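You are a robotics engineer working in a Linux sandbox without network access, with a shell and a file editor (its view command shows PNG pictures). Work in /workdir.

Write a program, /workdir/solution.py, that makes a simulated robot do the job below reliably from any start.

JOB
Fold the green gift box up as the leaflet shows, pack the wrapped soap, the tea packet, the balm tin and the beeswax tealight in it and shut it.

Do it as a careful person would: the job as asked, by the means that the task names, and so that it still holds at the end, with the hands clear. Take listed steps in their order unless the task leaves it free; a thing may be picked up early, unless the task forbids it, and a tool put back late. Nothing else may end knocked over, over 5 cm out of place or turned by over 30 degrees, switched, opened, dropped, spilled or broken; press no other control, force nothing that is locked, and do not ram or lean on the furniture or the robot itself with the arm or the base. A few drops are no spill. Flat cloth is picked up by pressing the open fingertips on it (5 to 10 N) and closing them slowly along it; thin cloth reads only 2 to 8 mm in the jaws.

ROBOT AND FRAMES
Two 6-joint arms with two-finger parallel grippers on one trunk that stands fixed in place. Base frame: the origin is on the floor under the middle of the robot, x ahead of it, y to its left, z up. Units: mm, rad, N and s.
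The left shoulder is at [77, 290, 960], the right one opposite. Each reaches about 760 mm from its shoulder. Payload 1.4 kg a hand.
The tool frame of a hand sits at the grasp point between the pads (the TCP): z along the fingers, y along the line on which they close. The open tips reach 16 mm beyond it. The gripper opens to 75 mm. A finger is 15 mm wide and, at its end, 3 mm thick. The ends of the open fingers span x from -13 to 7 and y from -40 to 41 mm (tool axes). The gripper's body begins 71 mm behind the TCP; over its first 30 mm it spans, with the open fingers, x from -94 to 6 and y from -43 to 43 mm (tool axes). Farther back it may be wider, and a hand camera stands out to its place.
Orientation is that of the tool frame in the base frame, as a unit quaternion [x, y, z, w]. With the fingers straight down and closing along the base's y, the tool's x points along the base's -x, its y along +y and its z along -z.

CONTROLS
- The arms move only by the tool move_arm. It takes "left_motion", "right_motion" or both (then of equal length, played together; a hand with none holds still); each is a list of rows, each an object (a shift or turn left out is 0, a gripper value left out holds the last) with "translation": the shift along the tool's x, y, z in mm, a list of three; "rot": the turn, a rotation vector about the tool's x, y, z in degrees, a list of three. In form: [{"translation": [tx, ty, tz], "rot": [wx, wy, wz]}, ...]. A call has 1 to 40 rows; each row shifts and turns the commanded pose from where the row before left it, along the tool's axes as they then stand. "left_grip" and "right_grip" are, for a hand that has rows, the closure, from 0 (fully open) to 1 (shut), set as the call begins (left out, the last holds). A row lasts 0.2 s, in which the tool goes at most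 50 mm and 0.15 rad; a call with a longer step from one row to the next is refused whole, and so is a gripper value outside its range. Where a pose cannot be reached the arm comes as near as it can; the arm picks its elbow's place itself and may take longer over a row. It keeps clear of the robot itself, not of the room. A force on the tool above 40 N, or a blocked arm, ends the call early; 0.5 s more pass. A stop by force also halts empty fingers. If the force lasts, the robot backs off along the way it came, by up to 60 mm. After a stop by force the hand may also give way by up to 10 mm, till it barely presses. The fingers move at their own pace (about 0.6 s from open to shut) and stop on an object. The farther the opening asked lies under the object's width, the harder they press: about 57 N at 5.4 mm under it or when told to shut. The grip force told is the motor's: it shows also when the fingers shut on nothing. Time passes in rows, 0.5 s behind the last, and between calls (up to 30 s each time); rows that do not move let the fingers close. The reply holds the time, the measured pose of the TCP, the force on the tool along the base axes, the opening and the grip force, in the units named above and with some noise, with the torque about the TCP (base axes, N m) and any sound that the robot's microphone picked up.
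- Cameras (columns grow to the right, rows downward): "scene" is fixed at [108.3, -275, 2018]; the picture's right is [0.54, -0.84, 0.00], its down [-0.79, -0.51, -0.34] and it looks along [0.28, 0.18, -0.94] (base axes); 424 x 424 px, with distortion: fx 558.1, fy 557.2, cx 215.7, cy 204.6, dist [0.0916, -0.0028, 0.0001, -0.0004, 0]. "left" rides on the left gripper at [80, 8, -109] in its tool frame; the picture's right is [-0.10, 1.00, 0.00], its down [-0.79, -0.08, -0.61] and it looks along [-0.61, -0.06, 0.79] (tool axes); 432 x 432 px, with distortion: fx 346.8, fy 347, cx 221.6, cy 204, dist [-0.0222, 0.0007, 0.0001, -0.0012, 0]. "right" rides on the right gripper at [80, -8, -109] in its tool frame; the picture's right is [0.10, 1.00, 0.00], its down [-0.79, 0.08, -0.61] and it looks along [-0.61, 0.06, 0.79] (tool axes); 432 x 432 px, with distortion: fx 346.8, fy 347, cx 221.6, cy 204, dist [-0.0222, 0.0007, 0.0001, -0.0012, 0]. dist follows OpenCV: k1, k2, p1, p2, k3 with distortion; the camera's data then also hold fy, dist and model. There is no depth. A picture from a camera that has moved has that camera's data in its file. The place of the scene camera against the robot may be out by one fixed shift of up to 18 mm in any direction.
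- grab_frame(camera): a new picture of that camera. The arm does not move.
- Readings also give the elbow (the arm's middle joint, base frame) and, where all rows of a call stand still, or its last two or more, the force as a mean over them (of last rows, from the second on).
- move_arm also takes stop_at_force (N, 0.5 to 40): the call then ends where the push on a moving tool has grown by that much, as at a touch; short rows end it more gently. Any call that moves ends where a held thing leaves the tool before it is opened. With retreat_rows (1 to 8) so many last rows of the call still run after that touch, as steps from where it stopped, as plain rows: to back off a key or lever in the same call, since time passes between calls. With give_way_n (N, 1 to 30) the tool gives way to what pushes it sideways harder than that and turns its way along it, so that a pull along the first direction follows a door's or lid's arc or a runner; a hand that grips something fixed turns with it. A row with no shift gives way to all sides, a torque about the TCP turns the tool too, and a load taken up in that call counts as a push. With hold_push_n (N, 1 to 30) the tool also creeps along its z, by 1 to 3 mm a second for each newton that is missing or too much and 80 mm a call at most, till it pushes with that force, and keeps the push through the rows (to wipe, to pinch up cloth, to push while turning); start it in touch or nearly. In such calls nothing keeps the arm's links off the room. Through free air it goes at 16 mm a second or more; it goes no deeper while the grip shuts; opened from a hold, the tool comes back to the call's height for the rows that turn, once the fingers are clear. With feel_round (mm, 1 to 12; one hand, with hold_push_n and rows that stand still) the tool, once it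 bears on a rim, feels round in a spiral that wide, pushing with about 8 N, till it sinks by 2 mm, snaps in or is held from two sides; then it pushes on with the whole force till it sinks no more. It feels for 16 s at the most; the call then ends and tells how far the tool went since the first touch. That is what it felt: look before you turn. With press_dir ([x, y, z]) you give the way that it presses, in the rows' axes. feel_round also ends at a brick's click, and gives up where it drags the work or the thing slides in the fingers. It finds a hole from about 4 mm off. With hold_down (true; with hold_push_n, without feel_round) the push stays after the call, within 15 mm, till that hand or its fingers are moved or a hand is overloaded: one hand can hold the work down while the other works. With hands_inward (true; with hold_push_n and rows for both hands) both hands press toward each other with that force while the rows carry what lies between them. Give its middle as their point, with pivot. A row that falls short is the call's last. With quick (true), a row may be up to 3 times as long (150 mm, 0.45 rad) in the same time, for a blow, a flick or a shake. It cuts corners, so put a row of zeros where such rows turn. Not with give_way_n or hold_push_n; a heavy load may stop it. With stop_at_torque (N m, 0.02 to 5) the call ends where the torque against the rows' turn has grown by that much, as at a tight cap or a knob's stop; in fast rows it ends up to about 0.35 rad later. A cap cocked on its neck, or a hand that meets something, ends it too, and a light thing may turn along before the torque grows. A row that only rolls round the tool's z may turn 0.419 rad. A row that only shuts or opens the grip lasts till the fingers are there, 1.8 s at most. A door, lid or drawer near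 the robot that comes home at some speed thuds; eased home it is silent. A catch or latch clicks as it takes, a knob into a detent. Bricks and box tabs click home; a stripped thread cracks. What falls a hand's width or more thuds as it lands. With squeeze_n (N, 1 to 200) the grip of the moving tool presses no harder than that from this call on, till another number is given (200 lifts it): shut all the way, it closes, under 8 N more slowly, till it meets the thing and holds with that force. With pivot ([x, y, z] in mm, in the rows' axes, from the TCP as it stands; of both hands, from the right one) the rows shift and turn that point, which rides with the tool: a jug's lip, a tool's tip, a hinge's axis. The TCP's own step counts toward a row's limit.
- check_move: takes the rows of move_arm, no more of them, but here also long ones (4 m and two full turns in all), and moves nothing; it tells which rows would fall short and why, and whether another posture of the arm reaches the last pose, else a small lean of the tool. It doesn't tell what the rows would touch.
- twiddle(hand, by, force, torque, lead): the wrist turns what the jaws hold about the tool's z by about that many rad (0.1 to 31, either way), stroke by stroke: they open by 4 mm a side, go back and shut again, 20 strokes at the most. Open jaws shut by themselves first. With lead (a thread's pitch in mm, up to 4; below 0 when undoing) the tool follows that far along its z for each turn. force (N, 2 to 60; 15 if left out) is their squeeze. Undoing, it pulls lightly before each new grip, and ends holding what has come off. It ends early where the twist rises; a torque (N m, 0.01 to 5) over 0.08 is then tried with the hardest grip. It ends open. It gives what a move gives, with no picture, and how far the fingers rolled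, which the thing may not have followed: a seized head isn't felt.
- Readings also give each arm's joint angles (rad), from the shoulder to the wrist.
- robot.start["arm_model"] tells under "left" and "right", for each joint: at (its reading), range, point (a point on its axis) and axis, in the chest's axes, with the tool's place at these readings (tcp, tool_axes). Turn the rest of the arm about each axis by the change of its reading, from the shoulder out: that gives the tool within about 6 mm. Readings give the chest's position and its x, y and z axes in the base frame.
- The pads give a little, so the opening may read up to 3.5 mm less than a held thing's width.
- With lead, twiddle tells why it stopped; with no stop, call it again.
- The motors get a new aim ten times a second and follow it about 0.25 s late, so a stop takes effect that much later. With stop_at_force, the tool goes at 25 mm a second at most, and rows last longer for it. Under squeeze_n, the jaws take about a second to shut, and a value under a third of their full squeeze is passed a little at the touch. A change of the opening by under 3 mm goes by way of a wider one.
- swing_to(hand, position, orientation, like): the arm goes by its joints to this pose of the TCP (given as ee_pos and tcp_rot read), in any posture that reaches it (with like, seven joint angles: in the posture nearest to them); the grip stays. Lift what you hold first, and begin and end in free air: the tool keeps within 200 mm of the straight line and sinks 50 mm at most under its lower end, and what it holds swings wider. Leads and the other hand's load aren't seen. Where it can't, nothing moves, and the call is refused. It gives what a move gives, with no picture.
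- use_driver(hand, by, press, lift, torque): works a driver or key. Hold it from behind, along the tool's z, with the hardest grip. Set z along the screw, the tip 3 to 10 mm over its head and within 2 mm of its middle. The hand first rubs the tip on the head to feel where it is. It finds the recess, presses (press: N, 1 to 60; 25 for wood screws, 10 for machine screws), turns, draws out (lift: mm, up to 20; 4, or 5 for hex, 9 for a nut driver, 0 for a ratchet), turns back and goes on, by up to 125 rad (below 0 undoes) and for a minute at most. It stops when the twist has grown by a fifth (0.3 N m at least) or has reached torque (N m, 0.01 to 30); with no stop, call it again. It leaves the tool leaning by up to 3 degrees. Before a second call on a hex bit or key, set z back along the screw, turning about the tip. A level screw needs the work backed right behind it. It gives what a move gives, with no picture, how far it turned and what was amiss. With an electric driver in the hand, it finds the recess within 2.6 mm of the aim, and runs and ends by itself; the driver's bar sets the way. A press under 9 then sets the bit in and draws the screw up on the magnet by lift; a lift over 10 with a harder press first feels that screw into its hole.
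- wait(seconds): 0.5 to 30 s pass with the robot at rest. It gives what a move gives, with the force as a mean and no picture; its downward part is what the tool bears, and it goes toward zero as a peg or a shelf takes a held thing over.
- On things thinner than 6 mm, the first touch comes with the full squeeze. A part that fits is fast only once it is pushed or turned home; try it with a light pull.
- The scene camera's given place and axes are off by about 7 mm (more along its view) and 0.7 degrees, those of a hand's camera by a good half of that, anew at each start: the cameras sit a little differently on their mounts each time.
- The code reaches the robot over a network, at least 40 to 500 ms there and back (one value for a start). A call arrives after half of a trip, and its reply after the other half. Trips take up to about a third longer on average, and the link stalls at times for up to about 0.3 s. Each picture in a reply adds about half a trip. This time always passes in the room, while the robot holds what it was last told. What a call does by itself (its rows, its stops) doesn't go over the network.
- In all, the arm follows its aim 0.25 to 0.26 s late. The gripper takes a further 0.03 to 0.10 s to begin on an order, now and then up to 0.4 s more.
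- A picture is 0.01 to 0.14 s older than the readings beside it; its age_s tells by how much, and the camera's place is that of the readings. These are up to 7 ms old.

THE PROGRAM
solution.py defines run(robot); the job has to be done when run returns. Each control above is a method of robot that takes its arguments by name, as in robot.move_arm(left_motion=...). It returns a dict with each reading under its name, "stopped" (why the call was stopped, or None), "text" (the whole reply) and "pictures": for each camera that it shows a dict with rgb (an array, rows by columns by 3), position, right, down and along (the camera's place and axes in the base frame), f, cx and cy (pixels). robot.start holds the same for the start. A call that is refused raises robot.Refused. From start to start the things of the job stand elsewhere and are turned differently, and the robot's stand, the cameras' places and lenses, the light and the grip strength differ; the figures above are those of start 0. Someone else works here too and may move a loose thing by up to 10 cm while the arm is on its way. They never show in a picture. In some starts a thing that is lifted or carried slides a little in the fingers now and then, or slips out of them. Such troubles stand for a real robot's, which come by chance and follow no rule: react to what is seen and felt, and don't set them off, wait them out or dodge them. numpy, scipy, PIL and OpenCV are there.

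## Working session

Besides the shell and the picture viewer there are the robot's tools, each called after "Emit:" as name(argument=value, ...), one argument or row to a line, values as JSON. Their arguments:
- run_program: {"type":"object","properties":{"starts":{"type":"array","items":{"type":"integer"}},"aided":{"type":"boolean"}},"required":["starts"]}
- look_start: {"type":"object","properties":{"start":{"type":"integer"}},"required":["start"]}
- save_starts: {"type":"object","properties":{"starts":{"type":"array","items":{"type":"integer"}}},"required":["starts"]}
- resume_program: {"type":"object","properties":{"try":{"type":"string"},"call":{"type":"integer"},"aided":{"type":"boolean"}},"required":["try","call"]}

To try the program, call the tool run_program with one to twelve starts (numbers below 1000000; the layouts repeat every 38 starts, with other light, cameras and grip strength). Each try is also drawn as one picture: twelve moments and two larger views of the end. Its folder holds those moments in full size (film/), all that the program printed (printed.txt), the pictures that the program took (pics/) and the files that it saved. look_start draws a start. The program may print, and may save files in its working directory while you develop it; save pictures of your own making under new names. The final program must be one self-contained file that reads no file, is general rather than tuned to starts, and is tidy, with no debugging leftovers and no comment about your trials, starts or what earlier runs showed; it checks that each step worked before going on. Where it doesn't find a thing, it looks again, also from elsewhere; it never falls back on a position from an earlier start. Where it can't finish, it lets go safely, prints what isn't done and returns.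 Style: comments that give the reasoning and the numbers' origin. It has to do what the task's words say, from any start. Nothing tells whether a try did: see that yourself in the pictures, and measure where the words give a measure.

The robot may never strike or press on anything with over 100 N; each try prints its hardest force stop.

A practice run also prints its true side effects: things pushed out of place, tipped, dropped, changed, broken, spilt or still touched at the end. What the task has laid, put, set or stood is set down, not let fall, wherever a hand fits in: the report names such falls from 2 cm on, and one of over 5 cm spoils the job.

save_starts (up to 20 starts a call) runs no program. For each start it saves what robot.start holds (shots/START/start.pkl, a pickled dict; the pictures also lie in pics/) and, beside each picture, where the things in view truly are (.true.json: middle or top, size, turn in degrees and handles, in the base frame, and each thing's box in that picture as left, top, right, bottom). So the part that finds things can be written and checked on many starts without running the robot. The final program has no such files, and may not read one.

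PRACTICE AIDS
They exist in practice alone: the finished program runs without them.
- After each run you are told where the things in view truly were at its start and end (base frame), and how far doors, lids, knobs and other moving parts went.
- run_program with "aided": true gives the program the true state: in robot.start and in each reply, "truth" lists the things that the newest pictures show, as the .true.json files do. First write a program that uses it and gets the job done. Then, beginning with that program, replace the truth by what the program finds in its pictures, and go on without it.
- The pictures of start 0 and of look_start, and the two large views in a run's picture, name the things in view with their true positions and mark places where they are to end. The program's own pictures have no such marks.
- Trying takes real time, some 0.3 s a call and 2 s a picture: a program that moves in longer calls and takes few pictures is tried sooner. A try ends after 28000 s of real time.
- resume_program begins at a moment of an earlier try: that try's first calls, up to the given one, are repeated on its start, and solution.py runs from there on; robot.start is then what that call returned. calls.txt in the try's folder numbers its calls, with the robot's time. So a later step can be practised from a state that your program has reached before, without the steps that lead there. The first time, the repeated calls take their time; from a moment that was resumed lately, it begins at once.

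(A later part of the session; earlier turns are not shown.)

```bash
cd /workdir; cat src/a_head.py; cat src/f_rig.py
```

```text
"""Fold the green gift box, pack the four gifts and shut it.

The blank is the one known shape in view, so the hand cameras and the soft arms
are first calibrated on it. After that the program keeps a model of the box (its
place and the angle of every crease), fits it to new pictures after each step,
and goes on only when the fit shows that the step has worked.

Units: mm and N; joint angles in rad; crease angles, headings and leans in degrees.
"""
import re
from collections import Counter, namedtuple
from contextlib import suppress
from copy import copy
from functools import cache
from itertools import combinations, product

import cv2
import numpy as np
from scipy import ndimage
from scipy.optimize import brentq
from scipy.spatial import cKDTree
from scipy.spatial.distance import cdist
from scipy.spatial.transform import Rotation
import pickle, time  #DBG
np.set_printoptions(precision=1, suppress=True, linewidth=200)  #DBG

DEG = np.pi / 180
EX, EY, EZ = np.eye(3)
ZERO = np.zeros(3)
TABLE = 730.0  # height of the work top; the calibration takes up what it is out by


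class Trouble(Exception):
    """A step cannot be done, or has not worked."""


class Stopped(Trouble):
    """The robot has ended a move early."""


class CutShort(Trouble):
    """The robot has kept an arm from coming too near itself."""


class GiveUp(Exception):
    """Trying again is of no more use."""


def unit(v):
    v = np.asarray(v, float)
    return v / np.linalg.norm(v, axis=-1, keepdims=True)


def cross(a, b):
    """Cross product of two plain vectors, without numpy's overhead."""
    return np.array([a[1] * b[2] - a[2] * b[1], a[2] * b[0] - a[0] * b[2], a[0] * b[1] - a[1] * b[0]])


def turn(vector):
    """Rotation matrix of a rotation vector (rad)."""
    return cv2.Rodrigues(np.asarray(vector, float))[0]


def turn_between(a, b):
    """Rotation vector that takes the axes a to the axes b, in the axes a."""
    return Rotation.from_matrix(a.T @ b).as_rotvec()


def spin(degrees):
    return turn(EZ * degrees * DEG)


def heading(v):
    return np.arctan2(v[1], v[0]) / DEG


def wrap(degrees, period=360):
    return (degrees + period / 2) % period - period / 2


def sin(degrees):
    return np.sin(degrees * DEG)


def cos(degrees):
    return np.cos(degrees * DEG)


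def blend(first, last, steps):
    """Even steps from first (left out) to last."""
    return np.linspace(np.array(first, float), np.array(last, float), steps + 1)[1:]


# ---------------------------------------------------------------- moving

JAWS = 75.0  # the gripper's widest opening
ROOM_FRAME = Box(ZERO, 0)


def pointing_down(lean, toward=0, roll=0):
    """Tool axes with the fingers down, and then swung out by lean toward a heading."""
    return spin(toward) @ turn(EY * (180 - lean) * DEG) @ spin(roll)


HOME = {hand: Pose([290, 330 * SIDE[hand], 960], pointing_down(5), ZERO) for hand in HANDS}
ASIDE = {hand: Pose([240, 520 * SIDE[hand], 1000], pointing_down(5), ZERO) for hand in HANDS}  # lets the other arm reach across


def from_stand(points):
    """Distance to the robot's stand, which fills x < 165, |y| < 420, z < 860, and to the shoulders' posts on it."""
    x, y, z = points[..., 0], np.abs(points[..., 1]), points[..., 2]
    return np.minimum(np.linalg.norm(np.maximum([x - 165, y - 420, z - 860], 0), axis=0),
                      np.linalg.norm([x - 65, y - 300, np.maximum(z - 1000, 0)], axis=0) - 50)


def gift_gaps(balls, gift):
    return (gift.distance(balls[..., :3]) - balls[..., 3] - 3).min(-1)


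class Rig:
    """The robot, and what is known of the things before it."""

    def __init__(self, robot):
        self.robot, self.reply = robot, robot.start
        self.arms = {hand: Arm(hand, robot.start) for hand in HANDS}
        self.cameras = {hand: Camera(self.arms[hand], robot.start['pictures'][hand]) for hand in HANDS}
        self.room, self.gifts, self._box = Room(), {}, None
        self.tried = Counter()  # how often each step, and each way of doing one, has been tried
        self.expected = {}  # the angles that the step at hand should leave
        self.clicks = 0  # how many have been heard

    @property
    def box(self):
        return self._box

    @box.setter
    def box(self, box):
        """The gifts that are in the box move with it."""
        self.gifts = {name: Gift(name, box.at(*self._box.local(gift.p)), gift.yaw + box.yaw - self._box.yaw) if self.is_packed(gift) else gift
                      for name, gift in self.gifts.items()}
        self._box = box

    def is_packed(self, gift):
        return gift.p[2] > TABLE + CARD / 2 and (np.abs(self.box.local(gift.p)[:2]) < (66, 50)).all()

    def loose_gifts(self):
        return [gift for gift in self.gifts.values() if not self.is_packed(gift)]

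    def read(self, reply):
        self.reply = reply
        self.clicks += str(reply.get('heard')).count('click')
        for arm in self.arms.values():
            arm.read(reply)

    def run(self, targets, openings=None, **options):
        """Play joint targets on one arm or both; the shorter list waits at its end."""
        count, hitches = max(map(len, targets.values())), 0
        paths = {hand: path + path[-1:] * (count - len(path)) for hand, path in targets.items()}
        grips = {hand + '_grip': 1 - width / JAWS for hand, width in (openings or {}).items()}
        for hand in openings or {}:
            self.arms[hand].pinching = False
        while any(paths.values()):
            idle = {hand: np.r_[arm.aim, arm.lead] for hand, arm in self.arms.items() if hand not in paths and arm.lead.any()}
            rows = {hand + '_motion': self.arms[hand].rows(path[:40]) for hand, path in paths.items()}
            try:
                self.read(self.robot.move_arm(**rows, **grips, **options))
            except self.robot.Refused as refusal:
                self.recover_commands(paths)
                raise Trouble(refusal) from None
            stop = self.reply['stopped']
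            grips = grips if stop else {}
            hitch = re.search(r'row (\d+)', stop) if stop else re.search(r'out of reach.*?row (\d+)', self.reply['text'])
            done = min(int(hitch[1]), 40, max(map(len, paths.values()))) - 1 if hitch else 0 if stop else 40
            paths = {hand: path[done:] for hand, path in paths.items()}
            hitches += bool(stop or hitch)
            if stop:
                for arm in self.arms.values():
                    arm.forget_command(arm.trim * ('blocked' not in stop))
                if hitches > 2 or not self.is_harmless(stop, paths):
                    raise Stopped(stop.split(';')[0])
                # A stop takes the push off both hands; build it up again, and go on.
                paths.update({hand: [target] * len(next(iter(paths.values()))) for hand, target in idle.items()})
                paths = {hand: [path[0] * np.repeat([1, share], 6) for share in (0, 0.3, 0.6, 0.85)] + path
                         for hand, path in paths.items()}
            elif hitch:
                self.recover_commands(paths)
                if hitches > 2:
                    raise CutShort('the robot cut a move short')

    def is_harmless(self, stop, paths):
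        """Whether a stop came of a tap on the table, of stiff card at the goal, or of card passing between open jaws."""
        if 'held thing' in stop:
            return not any(arm.pinching for arm in self.arms.values())
        return all(np.linalg.norm(forward(hand, path[0][:6])[0] - self.arms[hand].read_p) < 14 for hand, path in paths.items())

    def recover_commands(self, hands):
        """Rows that were cut short leave the command unknown; a swing to where the hand is sets it anew."""
        for hand in hands:
            self.arms[hand].forget_command(self.arms[hand].trim)
            try:
                self.read(self.robot.swing_to(hand=hand, position=self.reply[hand + '_ee_pos'],
                                              orientation=self.reply[hand + '_tcp_rot'],
                                              like=self.reply[hand + '_joint angles']))
            except self.robot.Refused:
                pass

    def snap(self, hand, held=()):
        picture = self.robot.grab_frame(camera=hand)['pictures'][hand]
        view = View(self.cameras[hand], picture, self.arms[OTHER[hand]].balls_now())
        view.mask([*self.gifts.values(), *held])
        return view

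    def clearances(self, balls, gifts, cloud=None):
        """Room to spare (mm) between an arm and each kind of thing, for one set of balls or an array of sets.

        The stand and the mapped things are given 12 mm. Table and box count only when the box's cloud is given.
        """
        balls = np.delete(balls, np.s_[UPPER:UPPER + 5], -2)
        centres, radii = balls[..., :3], balls[..., 3]
        gaps = [np.minimum(from_stand(centres), self.room.distance(centres)) - 12]
        gaps[0][..., MOTOR] = np.minimum(gaps[0][..., MOTOR], centres[..., MOTOR, 2] - TABLE - 55)  # above the box's walls
        if cloud is not None:
            gaps += [centres[..., 2] - TABLE - 3, np.minimum(cloud.query(centres, distance_upper_bound=90)[0], 90) - 2]
        return [(gap - radii).min(-1) for gap in gaps] + [gift_gaps(balls, gift) for gift in gifts]

    def clearance(self, balls, gifts, cloud=None):
        return np.min(self.clearances(balls, gifts, cloud), 0)

    def route(self, hand, goal, opening, other=None):
        """Targets that take a hand to a pose through free air, and its balls along them.

        If the other arm's balls are given, the way leads round those too.
        """
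        arm = self.arms[hand]
        cloud = self.box and cKDTree(self.box.cloud())
        start, end, home = arm.aim, arm.target(goal)[:6], arm.target(HOME[hand])[:6]

        def raised(q, lift, drawn_in=0):
            p, tool = arm.true(q)[:2]
            for back in drawn_in + np.array([0, 30, 60, 100, -50]):
                above, slack = arm.solve(p + EZ * lift + unit((arm.origin - p) * [1, 1, 0]) * back, tool)[:2]
                if slack > 0.08:
                    return above
            return q

        def balls_at(q):
            p, tool, points, _ = arm.true(q)
            return np.vstack([arm.balls(p, tool, points, opening), np.c_[p + arm.load @ tool.T, [2] * len(arm.load)]])

        detours = [(30,), (70,), (140,), (220,), (50, 100), (110, 180)]
        best = (np.inf,)
        for stops in ([], *([raised(start, *detour), raised(end, *detour)] for detour in detours),
                      [raised(start, 90), home, raised(end, 90)], [home]):
            corners = [start, *stops, end]
            path = [target for a, b in zip(corners, corners[1:]) for target in arm.joint_line(a, b)]
            joints = [start] + [target[:6] for target in path]
            balls = np.array([balls_at(start)] + [balls_at(q) for a, b in zip(joints, joints[1:]) for q in blend(a, b, 2)])
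            gaps = self.clearances(balls, self.gifts.values(), cloud)
            gaps = np.array(gaps if other is None else gaps + [[ball_gap(own, other) - 12 for own in balls]])
            # A tight start or end excuses only the thing that is near there, and only close to that end.
            away = [np.linalg.norm(balls[..., :3] - balls[k, :, :3], axis=-1).max(1) for k in (0, -1)]
            wanted = np.minimum(np.minimum(gaps[:, :1] + 0.15 * away[0], gaps[:, -1:] + 0.15 * away[1]), 18) - 2
            lack = (np.maximum(wanted - gaps, 0).max(1) ** 2).sum()
            # What slips from a high hand bounces far.
            cost = lack + 0.6 * bool(len(arm.load)) * (balls[:, 0, 2].max() - balls[[0, -1], 0, 2].max())
            if cost < best[0] - 10 * bool(lack):
                best = cost, gaps, path, balls[::2]
            if not lack:
                break
        gaps = best[1]
        dbg_route(hand, best[0] ** 0.5, gaps, stops)  #DBG
        excused = np.minimum(gaps[:, 0], gaps[:, -1])
        if other is not None:
            excused[-1] = gaps[-1, 0]
        if (gaps.min(1) < np.minimum(excused, 0) - 6).any():
            raise Trouble('no free way for the %s hand' % hand)
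        return best[2:]

    def travel(self, goals, openings=None, detour=True):
        """Take one hand or both to poses: at once if they keep clear of each other, else in turn."""
        openings = openings or {}
        widths = {hand: max(arm.opening, openings.get(hand, 0)) for hand, arm in self.arms.items()}
        now = {hand: arm.balls_now() for hand, arm in self.arms.items()}
        paths, balls = {}, {hand: [now[hand]] for hand in HANDS}

        def go(first):
            for hand in goals:
                self.arms[hand].trim[:] = 0
            self.run({hand: [np.r_[self.arms[hand].aim, np.zeros(6)]] * waits(hand, first) + path
                      for hand, path in paths.items()}, openings)

        def waits(hand, first):
            return len(paths[first]) if first and hand != first else 0

        for hand, goal in goals.items():
            paths[hand], balls[hand] = self.route(hand, goal, widths[hand])
        wanted = max(12, min(30, *(ball_gap(balls['left'][k], balls['right'][k]) - 3 for k in (0, -1))))
        for first in (None, *goals):
            moments = range(sum(map(len, paths.values())) + 1)
            if all(ball_gap(*(balls[hand][np.clip(k - waits(hand, first), 0, len(balls[hand]) - 1)] for hand in HANDS))
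                   >= wanted for k in moments):
                return go(first)
        for first in goals:
            try:
                paths[first], there = self.route(first, goals[first], widths[first], now[OTHER[first]])
                for second in goals.keys() - {first}:
                    paths[second] = self.route(second, goals[second], widths[second], there[-1])[0]
            except Trouble:
                continue
            return go(first)
        dbg('  travel by way of home', detour)  #DBG
        if not detour:
            raise Trouble("the hands are in each other's way")
        self.travel(HOME, detour=False)
        self.travel(goals, openings, detour=False)

    def let_go(self):
        """Ease the fingers open, and draw low hands back the way they point. One that holds the card down goes last."""
        low = [arm for arm in self.arms.values() if arm.where(TIP)[2] < TABLE + 130]
        for arm in sorted(low, key=lambda arm: -arm.opening - arm.where(TIP)[2]):
            hand, pose = Hand(self, arm.hand), arm.pose()
            hand.untrim()
            with suppress(Trouble):  # a stop has taken the strain off as well
                hand.play([pose] * 3)
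                # Springy card follows the jaws as they open.
                for _ in range(4 * (arm.opening > 1)):
                    hand.play([pose] * 3, min(arm.opening + 14, JAWS), squeeze_n=200)
                    if self.reply[arm.hand + '_grip_force'] < 0.6 or arm.opening > JAWS - 2:
                        break
            for way in (unit(EZ - pose.axes[:, 2]), EZ):
                with suppress(Trouble):
                    hand.play([arm.pose().moved(way * 70 * f) for f in blend(0, 1, 6)])
                    break


class Hand:
    """An arm that is given poses, and tells places, in the frame of the thing it works on."""

    def __init__(self, rig, name, frame=ROOM_FRAME):
        self.rig, self.name, self.arm, self.frame = rig, name, rig.arms[name], frame

    def target(self, pose):
        return self.arm.target(pose.within(self.frame))

    def where(self, point):
        return (self.arm.where(point) - self.frame.p) @ self.frame.axes

    def play(self, poses, opening=None, **options):
        play_together({self: poses}, None if opening is None else {self.name: opening}, **options)

    def glide(self, goal, step=12):
        """Go to a pose in a straight line."""
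        poses = self.arm.aimed_pose().line_to(goal.within(self.frame), step)
        self.rig.run({self.name: [self.arm.target(pose) for pose in poses]})

    def settle(self, goal, tolerance=1.5, tries=3):
        settle_together({self: goal}, tolerance, tries)

    def pinch(self, pose, force):
        """Shut the jaws on something with a force (N), and tell how thick it is."""
        self.play([pose] * 7, 0, squeeze_n=force)
        self.arm.pinching = True
        return self.arm.opening

    def sag(self, pose):
        """How far (mm) under a pose the hand sinks if nothing meets its push."""
        target = self.target(pose)
        return forward(self.name, target[:6])[0][2] - forward(self.name, target[:6] + target[6:])[0][2]

    def untrim(self):
        self.arm.trim[:] = 0


def play_together(poses, openings=None, **options):
    targets = {hand.name: [hand.target(pose) for pose in path] for hand, path in poses.items()}
    next(iter(poses)).rig.run(targets, openings, **options)


def settle_together(goals, tolerance, tries):
    """Friction leaves the joints short of their aim; nudge them until the fingertips are within tolerance (mm)."""
    for _ in range(tries):
        moves = {}
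        for hand, goal in goals.items():
            twisted = np.linalg.norm(turn_between(hand.arm.pose().axes, hand.frame.axes @ goal.axes)) > 0.005 * (tolerance + 1.5)
            miss = hand.where(TIP) - goal.p - goal.axes @ TIP
            # Friction alone shows as up to about 8 N; beyond that the hand rests on something.
            resting = miss[2] > 0 and hand.arm.force[2] + sum(force[2] for _, force in goal.pushes) > 9
            if not resting and (twisted or np.linalg.norm(miss) > tolerance):
                hand.arm.correct(hand.target(goal))
                moves[hand] = [goal] * 2
        if not moves:
            return
        play_together(moves)
```

```bash
cd /workdir; sed -n 1,330p src/i_fold.py
```

```text
# ---------------------------------------------------------------- folding

# A crease that has been bent to an angle springs back to 0.62 of what lay beyond 13 degrees.
# So each panel is folded well past the upright, and then stands by itself.
def rest_angle(bent_to):
    return 0.62 * (bent_to - 13)


# For each kind of panel: its length from the crease, the moment at which that
# crease yields (N mm), and where along the crease a hand may work.
FOLDS = {'side': (49.6, 170, (0, -35, 35)), 'wing': (42, 150, (0, -15, 15)), 'flap': (41.5, 120, (0, -35, 35)),
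         'top': (55.3, 220, (0,)), 'front': (50.5, 230, (0,))}
FLIPS = (1, -1)  # the two ways round that the hand can be


def straddle(out, flip, lean, tilt):
    """Fingers down and closing along `out`; lean turns the tool about that line, tilt lifts the outer finger."""
    upright = np.column_stack([cross(EZ, flip * out), flip * out, -EZ])
    return turn(cross(out, EZ) * tilt * DEG) @ turn(out * lean * DEG) @ upright


def hold_spots(box, name):
    """Where the card can be held down while a panel is worked, as (need, x, y, z).

    The need (N) keeps the box from sliding, at a friction of 0.5, and from lifting behind the finger.
    """
    if name.startswith('wing'):
        spots = [(18, -32 * PANELS[name][2][0], y) for y in (140, 165, 195, 225)]
    elif name == 'flap':
        spots = [(16, x, y) for x in (-35, 0, 35) for y in (130, 150, 170)]
    elif name.startswith('side'):
        spots = [(18, x, y) for x in (-45, 0, 45) for y in (-50, 0, 50)] + [(23, 0, 95), (23, 0, -95)]
    elif name == 'top':
        spots = [(15, 0, 0), (15, 0, 25), (18, 0, 95), (20, 0, 140)]
    elif name == 'front':
        spots = [(17, x, y) for x in (-35, 0, 35) for y in (-10, 5, 20)]
    elif name == 'inner':
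        spots = [(14, 0, 30), (18, 0, 95), (19, 0, 110)]
    elif name == 'back':
        spots = [(1100 / (69 + y), x, y) for x in (-20, 0, 20) for y in (-20, -5, 10)]
    elif is_locked(box):
        return [(10, x, -65, 53) for x in (-50, 0, 50)] + [(10, x, -20, CARD) for x in (-40, 40)]
    else:
        spots = [(10, 0, y) for y in (10, 95, -95, 170, 220)]
    flat = [spot for spot in spots if lies_flat(box, spot[2])]
    return [(*spot, CARD) for spot in flat or spots]


def lies_flat(box, y):
    """Whether the card's middle strip lies on the table at y."""
    return all(box.angles[name] < 6 for name, beyond in (('front', y < -69), ('back', y > 69), ('lid', y > 118)) if beyond)


class PanelStep(Step):
    """A step that turns a panel about a crease that lies on the table."""

    def __init__(self, box, name):
        super().__init__(box, name)
        self.length, self.moment, self.spots = FOLDS[name.rstrip('+-')]
        self.crease, self.out, self.along = self.box.crease(name)
        self.start = self.box.bend(name)

    def axes_and_corner(self, flip, lean, tilt):
        return straddle(self.out, flip, lean, tilt), low_corner(straddle(self.out, flip, lean, 0))


class Lever(PanelStep):
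    """Lever a flat panel up with one hand: one fingertip pins the card, the other grips the panel's edge and rises."""

    def __init__(self, box, name):
        super().__init__(box, name)
        self.opening, play = (75, 4.5) if self.length > 45 else (70, 6.5)
        self.pin = self.crease * [1, 1, 0] - self.out * (self.opening + 1.5 - self.length * cos(self.start) - play)
        self.result = {name: 17}
        self.footing = [self.pin]
        # The hand's tilt in each stroke. Two take a panel far enough for a fingertip to fit under it.
        self.tops = (22, 28)
        ways = list(product(self.spots, FLIPS, (0, 15, -15, 25, -25, 35, -35)))
        keys = [[self.pose(way, 0), self.pose(way, self.tops[-1], opening=62), self.pose(way, 0, 50)] for way in ways]
        self.work = Part(ways, [0.1 * abs(lean) + 0.05 * abs(spot) for spot, _, lean in ways], keys, 70,
                         self.box.cloud([name]), need=24)

    def pose(self, way, tilt, height=0, force=0, opening=None):
        spot, flip, lean = way
        axes, corner = self.axes_and_corner(flip, lean, tilt)
        point = [corner, -flip * ((opening or self.opening) / 2 + 1.5), 16]
        return Pose(self.pin + self.along * spot + EZ * (CARD + height), axes, point, -EZ * force)

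    def perform(self, rig, plan):
        way = plan.way
        level = -np.arcsin(CARD / self.opening) / DEG - 0.3  # both tips down: one on the card, one on the table
        hand, _ = self.take_up(rig, plan, self.pose(way, level, 50), self.opening)
        hand.glide(self.pose(way, level, 8))
        hand.settle(self.pose(way, level, 6))
        state = (level, 24, self.opening)  # tilt, force, opening
        hand.play([self.pose(way, level, height) for height in (4, 2, 0, -2, -3)]
                  + [self.pose(way, level, 0, 24 * share) for share in (0.25, 0.5, 0.75, 1, 1)])

        def rock(tilt, force=24, opening=None, grip=None, pace=3, **options):
            nonlocal state
            goal = (tilt, force, opening or hand.arm.opening)
            steps = blend(state, goal, int(max(3, abs(tilt - state[0]) / pace)))
            hand.play([self.pose(way, tilt, 0, force, opening) for tilt, force, opening in steps], grip, **options)
            state = goal
            dbg_at(rig, 'rock %.0f op %.1f pin %s' % (tilt, hand.arm.opening, hand.where(self.pose(way, 0, opening=hand.arm.opening).point) - self.pose(way, 0).place), self.name)  #DBG

        # Take the weight off the outer finger, or friction keeps it from closing.
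        for _ in range(4):
            pin = self.pose(way, level).point + [0, way[1] * 1.5, 0]
            lever = hand.arm.where(ZERO) - hand.arm.where(pin)
            if (hand.arm.torque + cross(lever, hand.arm.force) / 1000) @ rig.box.axes @ self.along < 0.6:
                break
            level += 0.5
            rock(level)
        for stroke, top in enumerate(self.tops, 1):
            rock(level, opening=hand.arm.opening - 6, grip=0, squeeze_n=13)
            rock(level)
            rock(top)
            slipped = hand.arm.opening < self.length - 6
            state = (top, 24, hand.arm.opening)
            rock(top, opening=self.opening, grip=self.opening, squeeze_n=200)
            if slipped or stroke == len(self.tops):
                break
            rock(level, 20, pace=4)
            crept = hand.where(self.pose(way, level).point) - self.pose(way, level).place
            self.pin = self.pin + 0.7 * crept * [1, 1, 0]
        hand.play([self.pose(way, top, 0, 24 * share) for share in (0.6, 0.3, 0)]
                  + [self.pose(way, top, height) for height in (10, 30, 50, 70)])


class Overfold(PanelStep):
    """Push a panel up and over with the shut fingertips, while the other hand holds the card down."""

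    def __init__(self, box, name, end):
        super().__init__(box, name)
        self.end, self.flat = end, self.start < 7
        self.depth = min(11 if self.start < 45 else self.length / 3, self.length * sin(self.start) - 1)  # of the fingertips below the panel's edge
        self.before = self.tip(self.start, self.depth) + [14, 1]
        kin = ['front', 'top', 'inner', 'tab+', 'tab-'] if name in ('top', 'front') else [name]
        self.result = {name: rest_angle(end)}
        if name == 'top':
            self.result = {'front': box.angles['front'], 'top': rest_angle(end)}
        elif name == 'front':
            self.result['top'] = 72
        elif name.startswith('side'):  # its ears catch on the base as it goes over
            self.result.update({ear + name[-1]: box.angles[ear + name[-1]] or -15 for ear in ('front ear', 'back ear')})
        if self.flat:
            self.footing = [self.crease + self.out * (self.length + 20) + self.along * spot for spot in self.spots]
        angles = [self.start, max(self.start, 60), min(100, end), end]
        ways = list(product(self.spots, FLIPS, (0, 15, -15, 30, -30), (-10, -3, 4, 10) if self.flat else (-20, -10, -3, 6)))
        places = [self.before + [0, 50], self.before] + [self.tip(angle, self.depth) for angle in angles[1:]]
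        # Fingertips that lean in over a flat panel tend to ride up its edge.
        costs = [0.04 * abs(spot) + 0.1 * abs(lean) + 0.2 * abs(tilt + 5) + 6 * (self.flat and tilt < -3) for spot, _, lean, tilt in ways]
        self.work = Part(ways, costs, [[self.pose(way, place) for place in places] for way in ways], 0, self.box.cloud(kin),
                         shortlist=60, last_push=(EZ * cos(end) - self.out * sin(end)) * self.resistance(end))
        self.help = holding(hold_spots(box, name), np.vstack([self.box.bent({name: angle}).cloud() for angle in angles]))

    def resistance(self, angle):
        """The force (N) that turns the panel on. From 134 degrees a side's ears bear on the card beneath, and must bend too."""
        return self.moment / self.length + self.name.startswith('side') * np.interp(angle, (134, 148), (0, 10))

    def tip(self, angle, depth):
        """Where the fingertips are, out from the crease and above it, with the panel at an angle."""
        if angle <= 90:
            return np.array([self.length * cos(angle) + 1, self.length * sin(angle) - depth])
        return (self.length - max(11, depth - (angle - 90) / 8)) * np.array([cos(angle - 2.5), sin(angle - 2.5)])

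    def pose(self, way, place, force=ZERO):
        spot, flip, lean, tilt = way
        axes, corner = self.axes_and_corner(flip, lean, tilt)
        return Pose(self.crease + self.along * spot + self.out * place[0] + EZ * place[1], axes, [corner, -2 * flip, 16], force)

    def slant(self, way, spots):
        """How far the line from a hold to the panel's edge runs askew."""
        line = self.crease + self.along * way[0] + self.out * self.length - spots
        return line @ self.along / (line @ self.out)

    def mismatch(self, way, other_ways):
        # The box swivels about a hold that is out of line with the push.
        return 60 * np.maximum(0, np.abs(self.slant(way, np.array([spot for spot, _ in other_ways]))) - 0.12)

    def perform(self, rig, plan):
        way, start, depth = plan.way, self.start, self.depth
        outward = self.out + self.along * self.slant(way, np.array(plan.other_way[0]))

        def radial(angle):
            return outward * cos(angle) + EZ * sin(angle)

        hand, hold = self.take_up(rig, plan, self.pose(way, self.before + [0, 50]), 0)
        hand.glide(self.pose(way, self.before + [0, 4]))
        hand.settle(self.pose(way, self.before + [0, 3]), 2.5)
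        if self.flat:
            hold.brace(outward * 4)
            if not any(self.raise_edge(hand, way, radial) for _ in range(3)):
                raise Trouble('the fingers slip off the edge of the ' + self.name)
            hold.brace(ZERO)
            start, depth = 13, self.length * sin(13) - 1

        def along_panel(angle):
            """While the panel is low, only a push toward its crease keeps the fingertips under it."""
            return 4.5 * np.clip((85 - angle) / 45, 0, 1)

        def push(angle):
            # The crease is a spring until it is back where it was bent to before.
            across = self.resistance(angle) * min(1, (angle - start) / (0.6 * start + 10))
            return self.pose(way, self.tip(angle, depth), radial(angle + 90) * across - radial(angle) * along_panel(angle))

        hand.glide(self.pose(way, self.tip(start, depth)), 5)
        poses = [self.pose(way, self.tip(start, depth), -self.out * along_panel(start) * share) for share in (0.3, 0.7, 1, 1)]
        angle = start
        for goal in sorted({min(goal, self.end) for goal in (65, 100, 130, 180) if goal > start}):
            hand.play(poses + [push(a) for a in blend(angle, goal, int((goal - angle) / (7 if angle < 130 else 4)) + 1)])
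            angle, poses = goal, []
            if angle > 70:  # fingertips that ran ahead of a lagging panel would only slide down it
                hand.settle(push(angle), 1.5 if angle == self.end else 4, 4)
            dbg_at(rig, 'push %d %s' % (angle, hand.where(push(angle).point) - push(angle).place), self.name)  #DBG
        # Follow the panel back as it springs, so that it does not flick the box about.
        hand.untrim()
        rest = self.tip(angle - 70, depth)
        hand.play([self.pose(way, self.tip(angle - back, depth), radial(angle - back + 90) * self.resistance(angle - 1.5 * back) * max(0, 1 - back / 50))
                   for back in (3, 8, *range(15, 70, 10))] + [self.pose(way, rest + step) for step in ([10, 8], [18, 25], [24, 45])])
        hold.release()

    def raise_edge(self, hand, way, radial):
        """Press on a flat panel's edge, and take it up by friction until it stays open enough to get under."""
        # A crease takes a set only beyond 13 degrees. At the wall's top three of them share the bend,
        # so the edge must go higher, and the panel is less steep than the line to its edge.
        length, (top, enough, flatter) = self.length, (62, 54, 8) if self.name == 'top' else (40, 28, 0)
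        lift, squeeze = self.moment / length, 8.8  # well within the pads' friction on card, about 0.8

        def tip():
            offset = hand.where(self.pose(way, ZERO).point) - self.crease
            return np.array([offset @ self.out, offset[2]])

        def lifting(angle, share=1, ahead=0):
            slope = angle * (1 - flatter / max(angle, 40))
            force = radial(slope + 90) * lift * min(1, angle / (top - 15)) - radial(slope) * squeeze
            return self.pose(way, self.tip(angle + ahead, 1.5) + felt, force * share)

        # The fingertip slides in along the table, so part of the push goes into friction at first.
        approach = ((8, 0.12), (5, 0.3), (2, 0.5), (1, 0.7), (1, 0.9), (1, 1), (1, 1))
        hand.play([self.pose(way, [length + 10, z]) for z in (1, -1, -3)]
                  + [self.pose(way, [length + gap, -1.5], -EZ * 3 - radial(0) * squeeze * share) for gap, share in approach])
        felt = np.array([np.clip(tip()[0] - length - 1, -6, 3), 0])  # where the edge truly is
        dbg('  touch', tip())  #DBG
        strokes = [(0, 3, 6, 10, 14, 18, 22, 22), [*range(26, top + 1, 4), top]]
        for stroke in range(6):
            # A panel that has stalled is pushed harder, along the line on which it stands.
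            hand.play([lifting(a) for a in strokes[stroke]] if stroke < 2 else [lifting(angle, 0.8 + 0.1 * stroke, 15)] * 2)
            angle = heading(tip() - felt)
            # Without the edge to stop it, the push carries the fingertip 15 mm and more toward the crease, or over it.
            held = np.linalg.norm(tip() - felt) > length - 10 and angle < 88
            dbg_at(hand.rig, 'edge %.1f lifted %s %s' % (felt[0], tip() - felt, held), 'front', 'top', 'inner', self.name)  #DBG
            if not held or angle > enough:
                break
        angle = min(angle, top)
        edge = self.tip(angle, 1.5)
        away = self.pose(way, edge + [22, 3])
        hand.play([lifting(angle, share) for share in (0.6, 0.3, 0)]
                  + [self.pose(way, edge + [10, 3]), away] + away.line_to(self.pose(way, [length + 12, 3]), 10))
        hand.settle(self.pose(way, [length + 12, 2]), 2)
        return held


class FoldEar(Step):
    """Pinch an ear of a standing side from above, and swing it in about its upright crease."""

    def __init__(self, box, name, end):
        super().__init__(box, name)
        self.side, self.start, self.end = PANELS[name][0], box.angles[name], end
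        self.result = {self.side: box.angles[self.side], name: rest_angle(end - 3)}
        angles = np.linspace(self.start, end, 6)
        ways = list(product(FLIPS, (0, 12, 24, 36, -12, -24), (-45, -10, 10, 25)))
        keys = [[self.pose(way, self.start, 50), *(self.pose(way, angle) for angle in angles), self.pose(way, 85, 50)] for way in ways]
        # Jaws that come down askew of the ear are apt to land on it.
        costs = [0.1 * abs(lean) + np.interp(ahead - self.start, (0, 35, 70), (0, 3, 18)) for _, lean, ahead in ways]
        self.work = Part(ways, costs, keys, 20, self.box.cloud([name]))
        self.help = holding(hold_spots(box, name), np.vstack([self.box.bent({name: angle}).cloud() for angle in angles]))

    def pose(self, way, angle, back=0):
        """lean is within the ear's plane; to spare the wrist's range, the hand may begin turned ahead of the ear."""
        flip, lean, ahead = way
        up, out = EX * PANELS[self.side][2][0], EY * PANELS[self.name][2][1]
        axes, origin = self.box.bent({self.side: 88, self.name: angle}).frame(self.name)
        fingers, across = -(up * cos(lean) + out * sin(lean)), flip * (out * cos(lean) - up * sin(lean))
        tool = spin(up[0] * out[1] * max(ahead - angle, 0)) @ axes @ np.column_stack([across, cross(fingers, across), fingers])
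        pinch = up * 116 + out * (111 if flip > 0 else 102) + EZ * CARD / 2
        return Pose(origin + axes @ pinch - tool[:, 2] * back, tool)

    def perform(self, rig, plan):
        way, angle = plan.way, self.start
        hand, hold = self.take_up(rig, plan, self.pose(way, angle, 50), 45 + 0.4 * max(way[2] - angle, 0))
        hand.settle(self.pose(way, angle, 35), 3)
        hand.glide(self.pose(way, angle), 10)
        hand.settle(self.pose(way, angle), 2)
        if not 1 < hand.pinch(self.pose(way, angle), 40) < 6:
            raise Trouble('the %s is not in the fingers' % self.name)
        for goal in (45, 90, self.end):
            if goal > angle + 10:
                hand.play([self.pose(way, a) for a in blend(angle, goal, int((goal - angle) / 6) + 1)])
                angle = goal
                hand.settle(self.pose(way, angle), 3, 2 if angle == self.end else 1)
        dbg_at(rig, 'swung', self.name, self.side)  #DBG
        hand.untrim()
        hand.play([self.pose(way, a) for a in np.arange(angle - 6, 87, -6)])
        hand.play([self.pose(way, 88, back) for back in (0, 0, 0, 10, 25, 45, 60)], 22, squeeze_n=200)
        hold.release()


class RollIn(PanelStep):
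    """Stand the front wall up, roll the inner wall down over the ears, and squeeze its tabs into the slots.

    One open hand does it all: its outer finger backs the front wall, its inner one works the inner wall.
    """

    TILT = 40  # brings the inner finger over the inner wall's edge, which stands out level

    def __init__(self, box):
        super().__init__(box, 'front')
        self.result = LOCKED
        self.before = self.tip(self.start) + [24, 0]
        ways = list(product(FLIPS, (0, 15, -15, 25, -25)))
        places = [self.before + [0, 70], self.before, self.tip(self.start), self.tip(60), self.tip(90)]
        keys = [[self.pose(way, place) for place in places] + [self.pose(way, [2, 12], 0)] for way in ways]
        self.work = Part(ways, [0.1 * abs(lean) for _, lean in ways], keys, 50, self.box.cloud(family('front')))
        self.help = holding(hold_spots(box, 'inner'), self.box.cloud())

    def tip(self, angle):
        """The outer fingertip against the front wall, a little under its top."""
```

```bash
cd /workdir; sed -n 330,600p src/i_fold.py
```

```text
        """The outer fingertip against the front wall, a little under its top."""
        height = np.interp(angle, [min(self.start, 80), 90], [self.length * sin(min(self.start, 60)) - 8, 38])
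        return np.array([(height * cos(angle) + 1.5) / sin(angle), height])

    def pose(self, way, place, tilt=TILT, opening=JAWS, force=ZERO):
        axes, corner = self.axes_and_corner(*way, -tilt)
        return Pose(self.crease + self.out * place[0] + EZ * place[1], axes, [corner, way[0] * opening / 2, 16], force)

    def perform(self, rig, plan):
        way = plan.way

        def push(angle):
            share = (angle - self.start) / max(90 - self.start, 1)
            return self.pose(way, self.tip(angle), force=(-self.out - EZ * (angle - self.start) / 100) * 6.5 * share)

        rig.expected = {'front': 52, 'top': 90}  # until the tabs are home
        hand, hold = self.take_up(rig, plan, self.pose(way, self.before + [0, 70]), JAWS)
        hand.glide(self.pose(way, self.before))
        hand.settle(self.pose(way, self.before), 2.5)
        hand.glide(self.pose(way, self.tip(self.start)), 5)
        hand.play([push(angle) for angle in blend(self.start, 90, 8)])
        hand.settle(push(90), 2)
        dbg_at(rig, 'upright', 'front', 'top', 'inner', 'front ear+', 'front ear-', 'side+', 'side-')  #DBG
        try:
            self.press_down(hand, way)
            clicked = any(self.squeeze(hand, way) for _ in range(4))
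        except Trouble:
            # Half open, the jaws would wedge the two walls between them, and lift the box as they leave.
            hand.untrim()
            hand.play([self.pose(way, [5, 30], 10, opening) for opening in blend(hand.arm.opening, JAWS, 4)], JAWS, squeeze_n=200)
            raise
        # Walls that have been squeezed a dozen times and stay together were home already.
        if clicked or rig.tried[self.label] > 2:
            rig.box, rig.expected = rig.box.bent(LOCKED), {}
        else:
            rig.expected = {'front': 89, 'top': 90}
        hand.play([self.pose(way, [9.5, z], 0, 25) for z in (25, 45, 70, 90)])
        hold.release()

    def press_down(self, hand, way):
        """Turn the inner wall down with the inner fingertip, till it is steep enough for the jaws to shut on it."""
        def inner_tip():
            return hand.where([0, -way[0] * hand.arm.opening / 2, 16])[2] - self.crease[2]

        # With the jaws at 36 mm the inner finger lies on the inner wall, with leverage to spare.
        width, height = 36, self.tip(90)[1]
        hand.play([self.pose(way, [1, height], self.TILT, JAWS + (width - JAWS) * f, -self.out * 6.5 - EZ * 2)
                   for f in (0.2, 0.55, 0.9, 1, 1)], width)
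        if hand.arm.opening > width + 4:
            raise Trouble('the inner wall has caught between the fingers')
        if hand.where([0, way[0] * width / 2, 16])[1] < self.crease[1] - 10:
            raise Trouble('the front wall has fallen back')
        hand.untrim()
        force, tilt, last = 3, self.TILT, inner_tip()
        for _ in range(12):
            force, tilt = min(force + 2.5, 18), max(0, tilt - 8)
            aim = np.clip(last - 12 - width * sin(tilt), 12, height)
            # When the wall gives, the hand drops to its command; that must not lie under the table.
            aim = max(aim, hand.sag(self.pose(way, [1, aim], tilt, width, -EZ * force)) - 2)
            hand.play([self.pose(way, [1, aim], tilt, width, -self.out * 3 - EZ * force)] * 3)
            gave, last = inner_tip() < last - 4, inner_tip()
            force -= 2.5 * gave  # no harder while it gives
            dbg_at(hand.rig, 'down %.0f N aim %.0f tip %.0f' % (force, aim, last), 'front', 'top', 'inner', 'front ear+', 'front ear-')  #DBG
            # With the fingertip 31 mm up the wall slopes by 35 degrees, which just does.
            if last < 19 or last < 31 and not gave and force > 7:
                return
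        raise Trouble('the inner wall does not go down')

    def squeeze(self, hand, way):
        """Press the two walls together, 9 mm thick, and draw the inner one down. True if the tabs click home."""
        clicks, width = hand.rig.clicks, hand.arm.opening
        hand.play([self.pose(way, [1.5, 13], 0, width + (9 - width) * f) for f in (0.15, 0.4, 0.65, 0.9, 1, 1)], 0, squeeze_n=25)
        # The tabs scrape over the floor, which takes the full squeeze; that needs two seconds to build up.
        hand.play([self.pose(way, [1.5, 13], 0, 9)] * 12, 0, squeeze_n=200)
        dbg_at(hand.rig, 'squeezed %.1f %.0f N' % (hand.arm.opening, hand.rig.reply[hand.name + '_grip_force']), 'front', 'top', 'inner')  #DBG
        for squeeze, pushes in ((20, (4, 8, 12, 12)), (8, (12, 12, 12, 12, 8, 4, 0))):
            hand.play([self.pose(way, [1.5, 13], 0, 9, -EZ * push) for push in pushes], 0, squeeze_n=squeeze)
            dbg_at(hand.rig, 'drawn %.1f %.0f N z %.0f' % (hand.arm.opening, hand.rig.reply[hand.name + '_grip_force'], hand.where(TIP)[2]), 'front', 'top', 'inner')  #DBG
        hand.play([self.pose(way, [1.5 + 8 * f, 13], 0, 9 + 16 * f) for f in (0.5, 1, 1)], 25, squeeze_n=200)
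        dbg_at(hand.rig, 'opened', 'front', 'top', 'inner')  #DBG
        return hand.rig.clicks > clicks


LEANS = list(product(FLIPS, (0, 15, -15, 30, -30)))


def outside(box, name, y, **angles):
    """The middle of a panel's outer face at y of the blank, with these creases bent."""
    return box.bent(angles).on(name, [0, y, -1])


class StandBack(Step):
    """Lift the lid by its flap, go under it with the shut fingers, and push the back wall upright."""

    def __init__(self, box):
        super().__init__(box, 'back')
        self.back, self.lid = box.angles['back'], box.angles['lid']
        self.flat = self.back + self.lid < 14
        self.result = {'back': 42, 'lid': 5}
        keys = [[self.under(way, 0, 90), self.under(way, 0), self.under(way, 0.5), self.under(way, 1)]
                + [self.at_flap(way, 0, 40), self.at_flap(way, 1)] * self.flat for way in LEANS]
        self.work = Part(LEANS, [0.1 * abs(lean) for _, lean in LEANS], keys, 0, self.box.cloud(family('back')))
        self.help = holding(hold_spots(box, 'back'), np.vstack([self.box.bent(self.raised(f)).cloud() for f in (0, 0.5, 1)]))

    def raised(self, f):
        back, lid = (10, 8) if self.flat else (self.back, self.lid)
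        return {'back': back + (93 - back) * f, 'lid': lid + (20 - lid) * min(1, 2 * f)}

    def under(self, way, f, away=0, force=ZERO):
        place = outside(self.box, 'lid', 165 - 25 * min(1, 2 * f), **self.raised(f)) + (EY + 0.1 * EZ) * away
        return Pose(place, straddle(EY, *way, 10 * f - 62), force=force)

    def at_flap(self, way, f, away=0, force=ZERO):
        place = outside(self.box, 'flap', 256, back=self.back + (32 - self.back) * f, lid=self.lid + (20 - self.lid) * f)
        return Pose(place + EY * away, straddle(EY, *way, -55), force=force)

    def perform(self, rig, plan):
        way = plan.way
        first = self.at_flap(way, 0, 45) if self.flat else self.under(way, 0, 160)
        hand, hold = self.take_up(rig, plan, first.moved(EZ * 50), 0)
        hand.glide(first)
        if self.flat:
            def lifting(f):
                along, up = EY * cos(52 * f) + EZ * sin(52 * f), EZ * cos(52 * f) - EY * sin(52 * f)
                return self.at_flap(way, f, 0, up * 1.5 * min(1, 4 * f) - along * 3.5)

            # Once lifted, the lid stays some 25 mm off the table at its end.
            hand.settle(self.at_flap(way, 0, 40), 2.5)
            hand.glide(self.at_flap(way, 0), 8)
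            hand.play([lifting(f) for f in [*np.linspace(0, 1, 14), 1, 1]])
            dbg_at(rig, 'lifted', 'back', 'lid', 'flap')  #DBG
            hand.play([lifting(f) for f in (0.85, 0.7, 0.55, 0.45)] + [self.at_flap(way, 0.4, away) for away in (10, 25, 45)])
            hand.glide(self.under(way, 0, 125))
            dbg_at(rig, 'behind', 'back', 'lid', 'flap')  #DBG

        def push(f):
            return self.under(way, f, 0, (EZ * (1 - f) - EY * (0.3 + f)) * 3)

        hand.glide(self.under(way, 0, 70))
        hand.play([self.under(way, 0.25 * f, (70 + 30 * f) * (1 - f)) for f in np.linspace(0, 1, 9)]
                  + [push(f) for f in blend(0.25, 1, 14)])
        hand.settle(push(1), 3, 2)
        dbg_at(rig, 'up', 'back', 'lid', 'flap')  #DBG
        hand.untrim()
        hand.play([self.under(way, f) for f in (0.85, 0.7, 0.55, 0.45)] + [self.under(way, 0.4, away) for away in (20, 45, 70, 100)])
        hold.release()


class Shut(Step):
    """One open hand brings the lid over from behind; the other braces the box and tucks the flap in."""

    AJAR = 61  # with the lid at this angle, the flap's edge clears the front wall as it is folded under
    meetings = ((0, 3, 0), (1, 4, 0))

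    def __init__(self, box):
        super().__init__(box, 'lid')
        self.back, self.lid, self.flap = (box.angles[name] for name in ('back', 'lid', 'flap'))
        self.result = {'back': 90, 'lid': 92, 'flap': 86}
        costs, cloud = [0.2 * abs(lean) for _, lean in LEANS], ZERO[None]
        self.work = Part(LEANS, costs, [[self.behind(way, self.back, self.lid, 85, 48, away=away) for away in (58, 0)]
                                        + [self.behind(way, 90, 15, 85, 48)] + [self.astride(way, lid) for lid in (63, 76, 90)]
                                        for way in LEANS], JAWS, cloud)
        self.help = Part(LEANS, costs, [[self.tuck(way, *key) for key in ((-55, 58, 4), (-53, 40, 12), (-71, 45, 35), (-105, 80, 0))]
                                        for way in LEANS], 0, cloud)

    def behind(self, way, back, lid, reach, tilt, forward=0, down=0, brace=0, away=0):
        """The upper fingertip on the lid, reach mm from its crease; the lower one may push the back wall with brace."""
        place = outside(self.box, 'lid', 118 + reach, back=back, lid=lid) + EY * away
        return Pose(place, straddle(EY, *way, -tilt), [0, -way[0] * 38.5, 16], -EY * forward - EZ * down,
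                    (np.array([0, way[0] * 37.5, 16]), -EY * brace))

    def astride(self, way, lid, down=3.5, brace=0):
        """The upper fingertip on the lid, and the lower one behind the upright back wall, 39 mm up."""
        def span(reach):
            return outside(self.box, 'lid', 118 + reach, back=90, lid=lid) - [0, 71, 39]

        reach = brentq(lambda r: np.linalg.norm(span(r)) - 76, 40, 90)
        return self.behind(way, 90, lid, reach, np.arctan2(span(reach)[2], -span(reach)[1]) / DEG, 0, down, brace)

    def tuck(self, way, y, z, tilt, push=0, down=0):
        return Pose([0, y, z], straddle(EY, *way, tilt), [0, way[0] * 3, 16], EY * push - EZ * down)

    def flap_edge(self, flap):
        """y and z for fingertips that reach well below the flap's edge, but pass over the front wall (53 mm high)."""
        y, z = outside(self.box, 'flap', 287.5, back=90, lid=self.AJAR, flap=flap)[1:]
        return y, max(z - 24, np.interp(y, (-68, -56), (60, 56)))

    def perform(self, rig, plan):
        way, front = plan.way, plan.other_way
        start = self.behind(way, self.back, self.lid, 85, 48, away=58)
        goals = {plan.hand: start.moved(EZ * 30), OTHER[plan.hand]: self.tuck(front, -100, 80, 35)}
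        rig.travel({name: goal.within(rig.box) for name, goal in goals.items()}, {plan.hand: JAWS, OTHER[plan.hand]: 0})
        confirm_box(rig, OTHER[plan.hand])
        closer, tucker = (Hand(rig, name, rig.box) for name in goals)

        def both(steps):
            play_together(dict(zip((closer, tucker), zip(*steps))))
            dbg_at(rig, 'upper %s tuck %s' % (closer.where([0, -way[0] * 38.5, 16])[1:], tucker.where([0, front[0] * 3, 16])[1:]), 'back', 'lid', 'flap')  #DBG

        def tuck_flap(first):
            """Fold the flap under from an angle, and guide it down behind the front wall. True if it has got there."""
            def folding(flap):
                force, f = min(6, 2 + (flap - first) / 7), (flap - first) / (108 - first)
                return self.astride(way, self.AJAR, 2.5, force), self.tuck(front, *self.flap_edge(flap), 4 * f, force)

            y, z = self.flap_edge(first)
            settle_together({closer: self.astride(way, self.AJAR, 2.5), tucker: self.tuck(front, y - 16, z, 0)}, 2, 3)
            both([(self.astride(way, self.AJAR, 2.5, force), self.tuck(front, y - gap, z, 0, force))
                  for gap, force in ((12, 0), (8, 0), (4, 1), (1, 2))])
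            both([folding(flap) for flap in blend(first, (first + 108) / 2, 5)])
            both([folding(flap) for flap in blend((first + 108) / 2, 108, 5)])
            settle_together(dict(zip((closer, tucker), folding(108))), 2, 3)
            both([(self.astride(way, lid, down, 5), self.tuck(front, y, z, tilt, 5, 1))
                  for lid, down, y, z, tilt in blend((self.AJAR, 3, *self.flap_edge(108), 4), (75, 7, -52, 36, 12), 7)])
            # From behind the back wall it is 124 mm to fingers just inside the front wall, and 134 or more to fingers outside it.
            _, y, z = tucker.where([0, front[0] * 3, 16])
            dbg('  span %.0f' % (closer.where([0, way[0] * 37.5, 16])[1] - y))  #DBG
            return closer.where([0, way[0] * 37.5, 16])[1] - y < 129.5 and z < 49

        tucker.glide(self.tuck(front, -76, 45, 35))
        tucker.settle(self.tuck(front, -72, 45, 35), 2)
        closer.glide(start)
        closer.glide(self.behind(way, self.back, self.lid, 85, 48))
        if tucker.where(TIP)[1] < -88:
            closer.glide(start)
            raise Trouble('the hand has met the edge of the lid')
        # The back wall comes up against the ears, and then the lid folds over; the front is braced meanwhile.
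        both([(self.behind(way, back, lid, 85, 48, 1.5 * f, 1.5 * f), self.tuck(front, -71, 45, 35, f))
              for back, lid, f in blend((self.back, self.lid, 0), (90, 15, 1), 10)])
        both([(self.behind(way, 90, lid, reach, tilt, 2, down), self.tuck(front, -71, 45, 35, 2))
              for lid, reach, tilt, down in blend((15, 85, 48, 2), (42, 72, 42, 3.5), 7)])
        tucker.untrim()
        both([(self.behind(way, 90, 42, 72, 42, forward, 3.5), self.tuck(front, y, z, tilt))
              for forward, y, z, tilt in blend((1, -71, 45, 35), (0, -115, 70, 25), 4)])
        both([(self.astride(way, lid, 2.5), self.tuck(front, -115, 68, tilt)) for lid, tilt in blend((45, 25), (self.AJAR, 0), 6)])
        # A lid that has been creased and let go catches its wings on the back ears, so the hand stays on it between tries.
        for first in (self.flap, 50, 45):
            if tuck_flap(first):
                break
            closer.untrim()
            tucker.untrim()
            y = tucker.where([0, front[0] * 3, 16])[1]
            both([(self.astride(way, lid, 2), self.tuck(front, y, z, 12)) for lid, z in blend((73, 40), (56, 66), 6)])
            both([(self.astride(way, 56, 2), self.tuck(front, y, 68, tilt)) for y, tilt in blend((y, 12), (-115, 0), 6)])
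        else:
            raise Trouble('the flap does not go in behind the front wall')
        # The fingers slip out as the lid comes home.
        both([(self.astride(way, lid, down, force), self.tuck(front, y, z, 12, force))
              for lid, down, force, y, z in blend((75, 9, 5, -52, 36), (82, 13, 2, -57, 50), 5)])
        both([(self.astride(way, lid, 13, force), self.tuck(front, y, z, 12))
              for lid, force, y, z in blend((82, 2, -57, 50), (86, 0, -100, 90), 5)])
        closer.untrim()
        closer.play([self.astride(way, 90, down) for down in (12, 12, 12, 8, 4, 0)]
                    + [self.astride(way, 90).moved((EZ + EY / 3) * z) for z in (5, 12, 25, 45, 70, 100)])


class PressLid(Step):
    """The flap rubs on the front wall, and may leave the lid a little ajar; a press near its edge takes it home."""

    def __init__(self, box):
        super().__init__(box, 'lid')
        self.result = {'back': 88, 'lid': 93}
        self.work = holding([(14, x, y, 48) for x in (-30, 0, 30) for y in (-35, -20)], self.box.cloud())

    def perform(self, rig, plan):
        self.take_up(rig, plan, Hold(rig, plan.hand, plan.way).pose(50), 0)
        hand = Hold(rig, plan.hand, plan.way, 15)
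        hand.press()
        dbg_at(rig, 'pressed %s' % hand.where(hand.corner), 'back', 'lid', 'flap')  #DBG
        hand.release()
```

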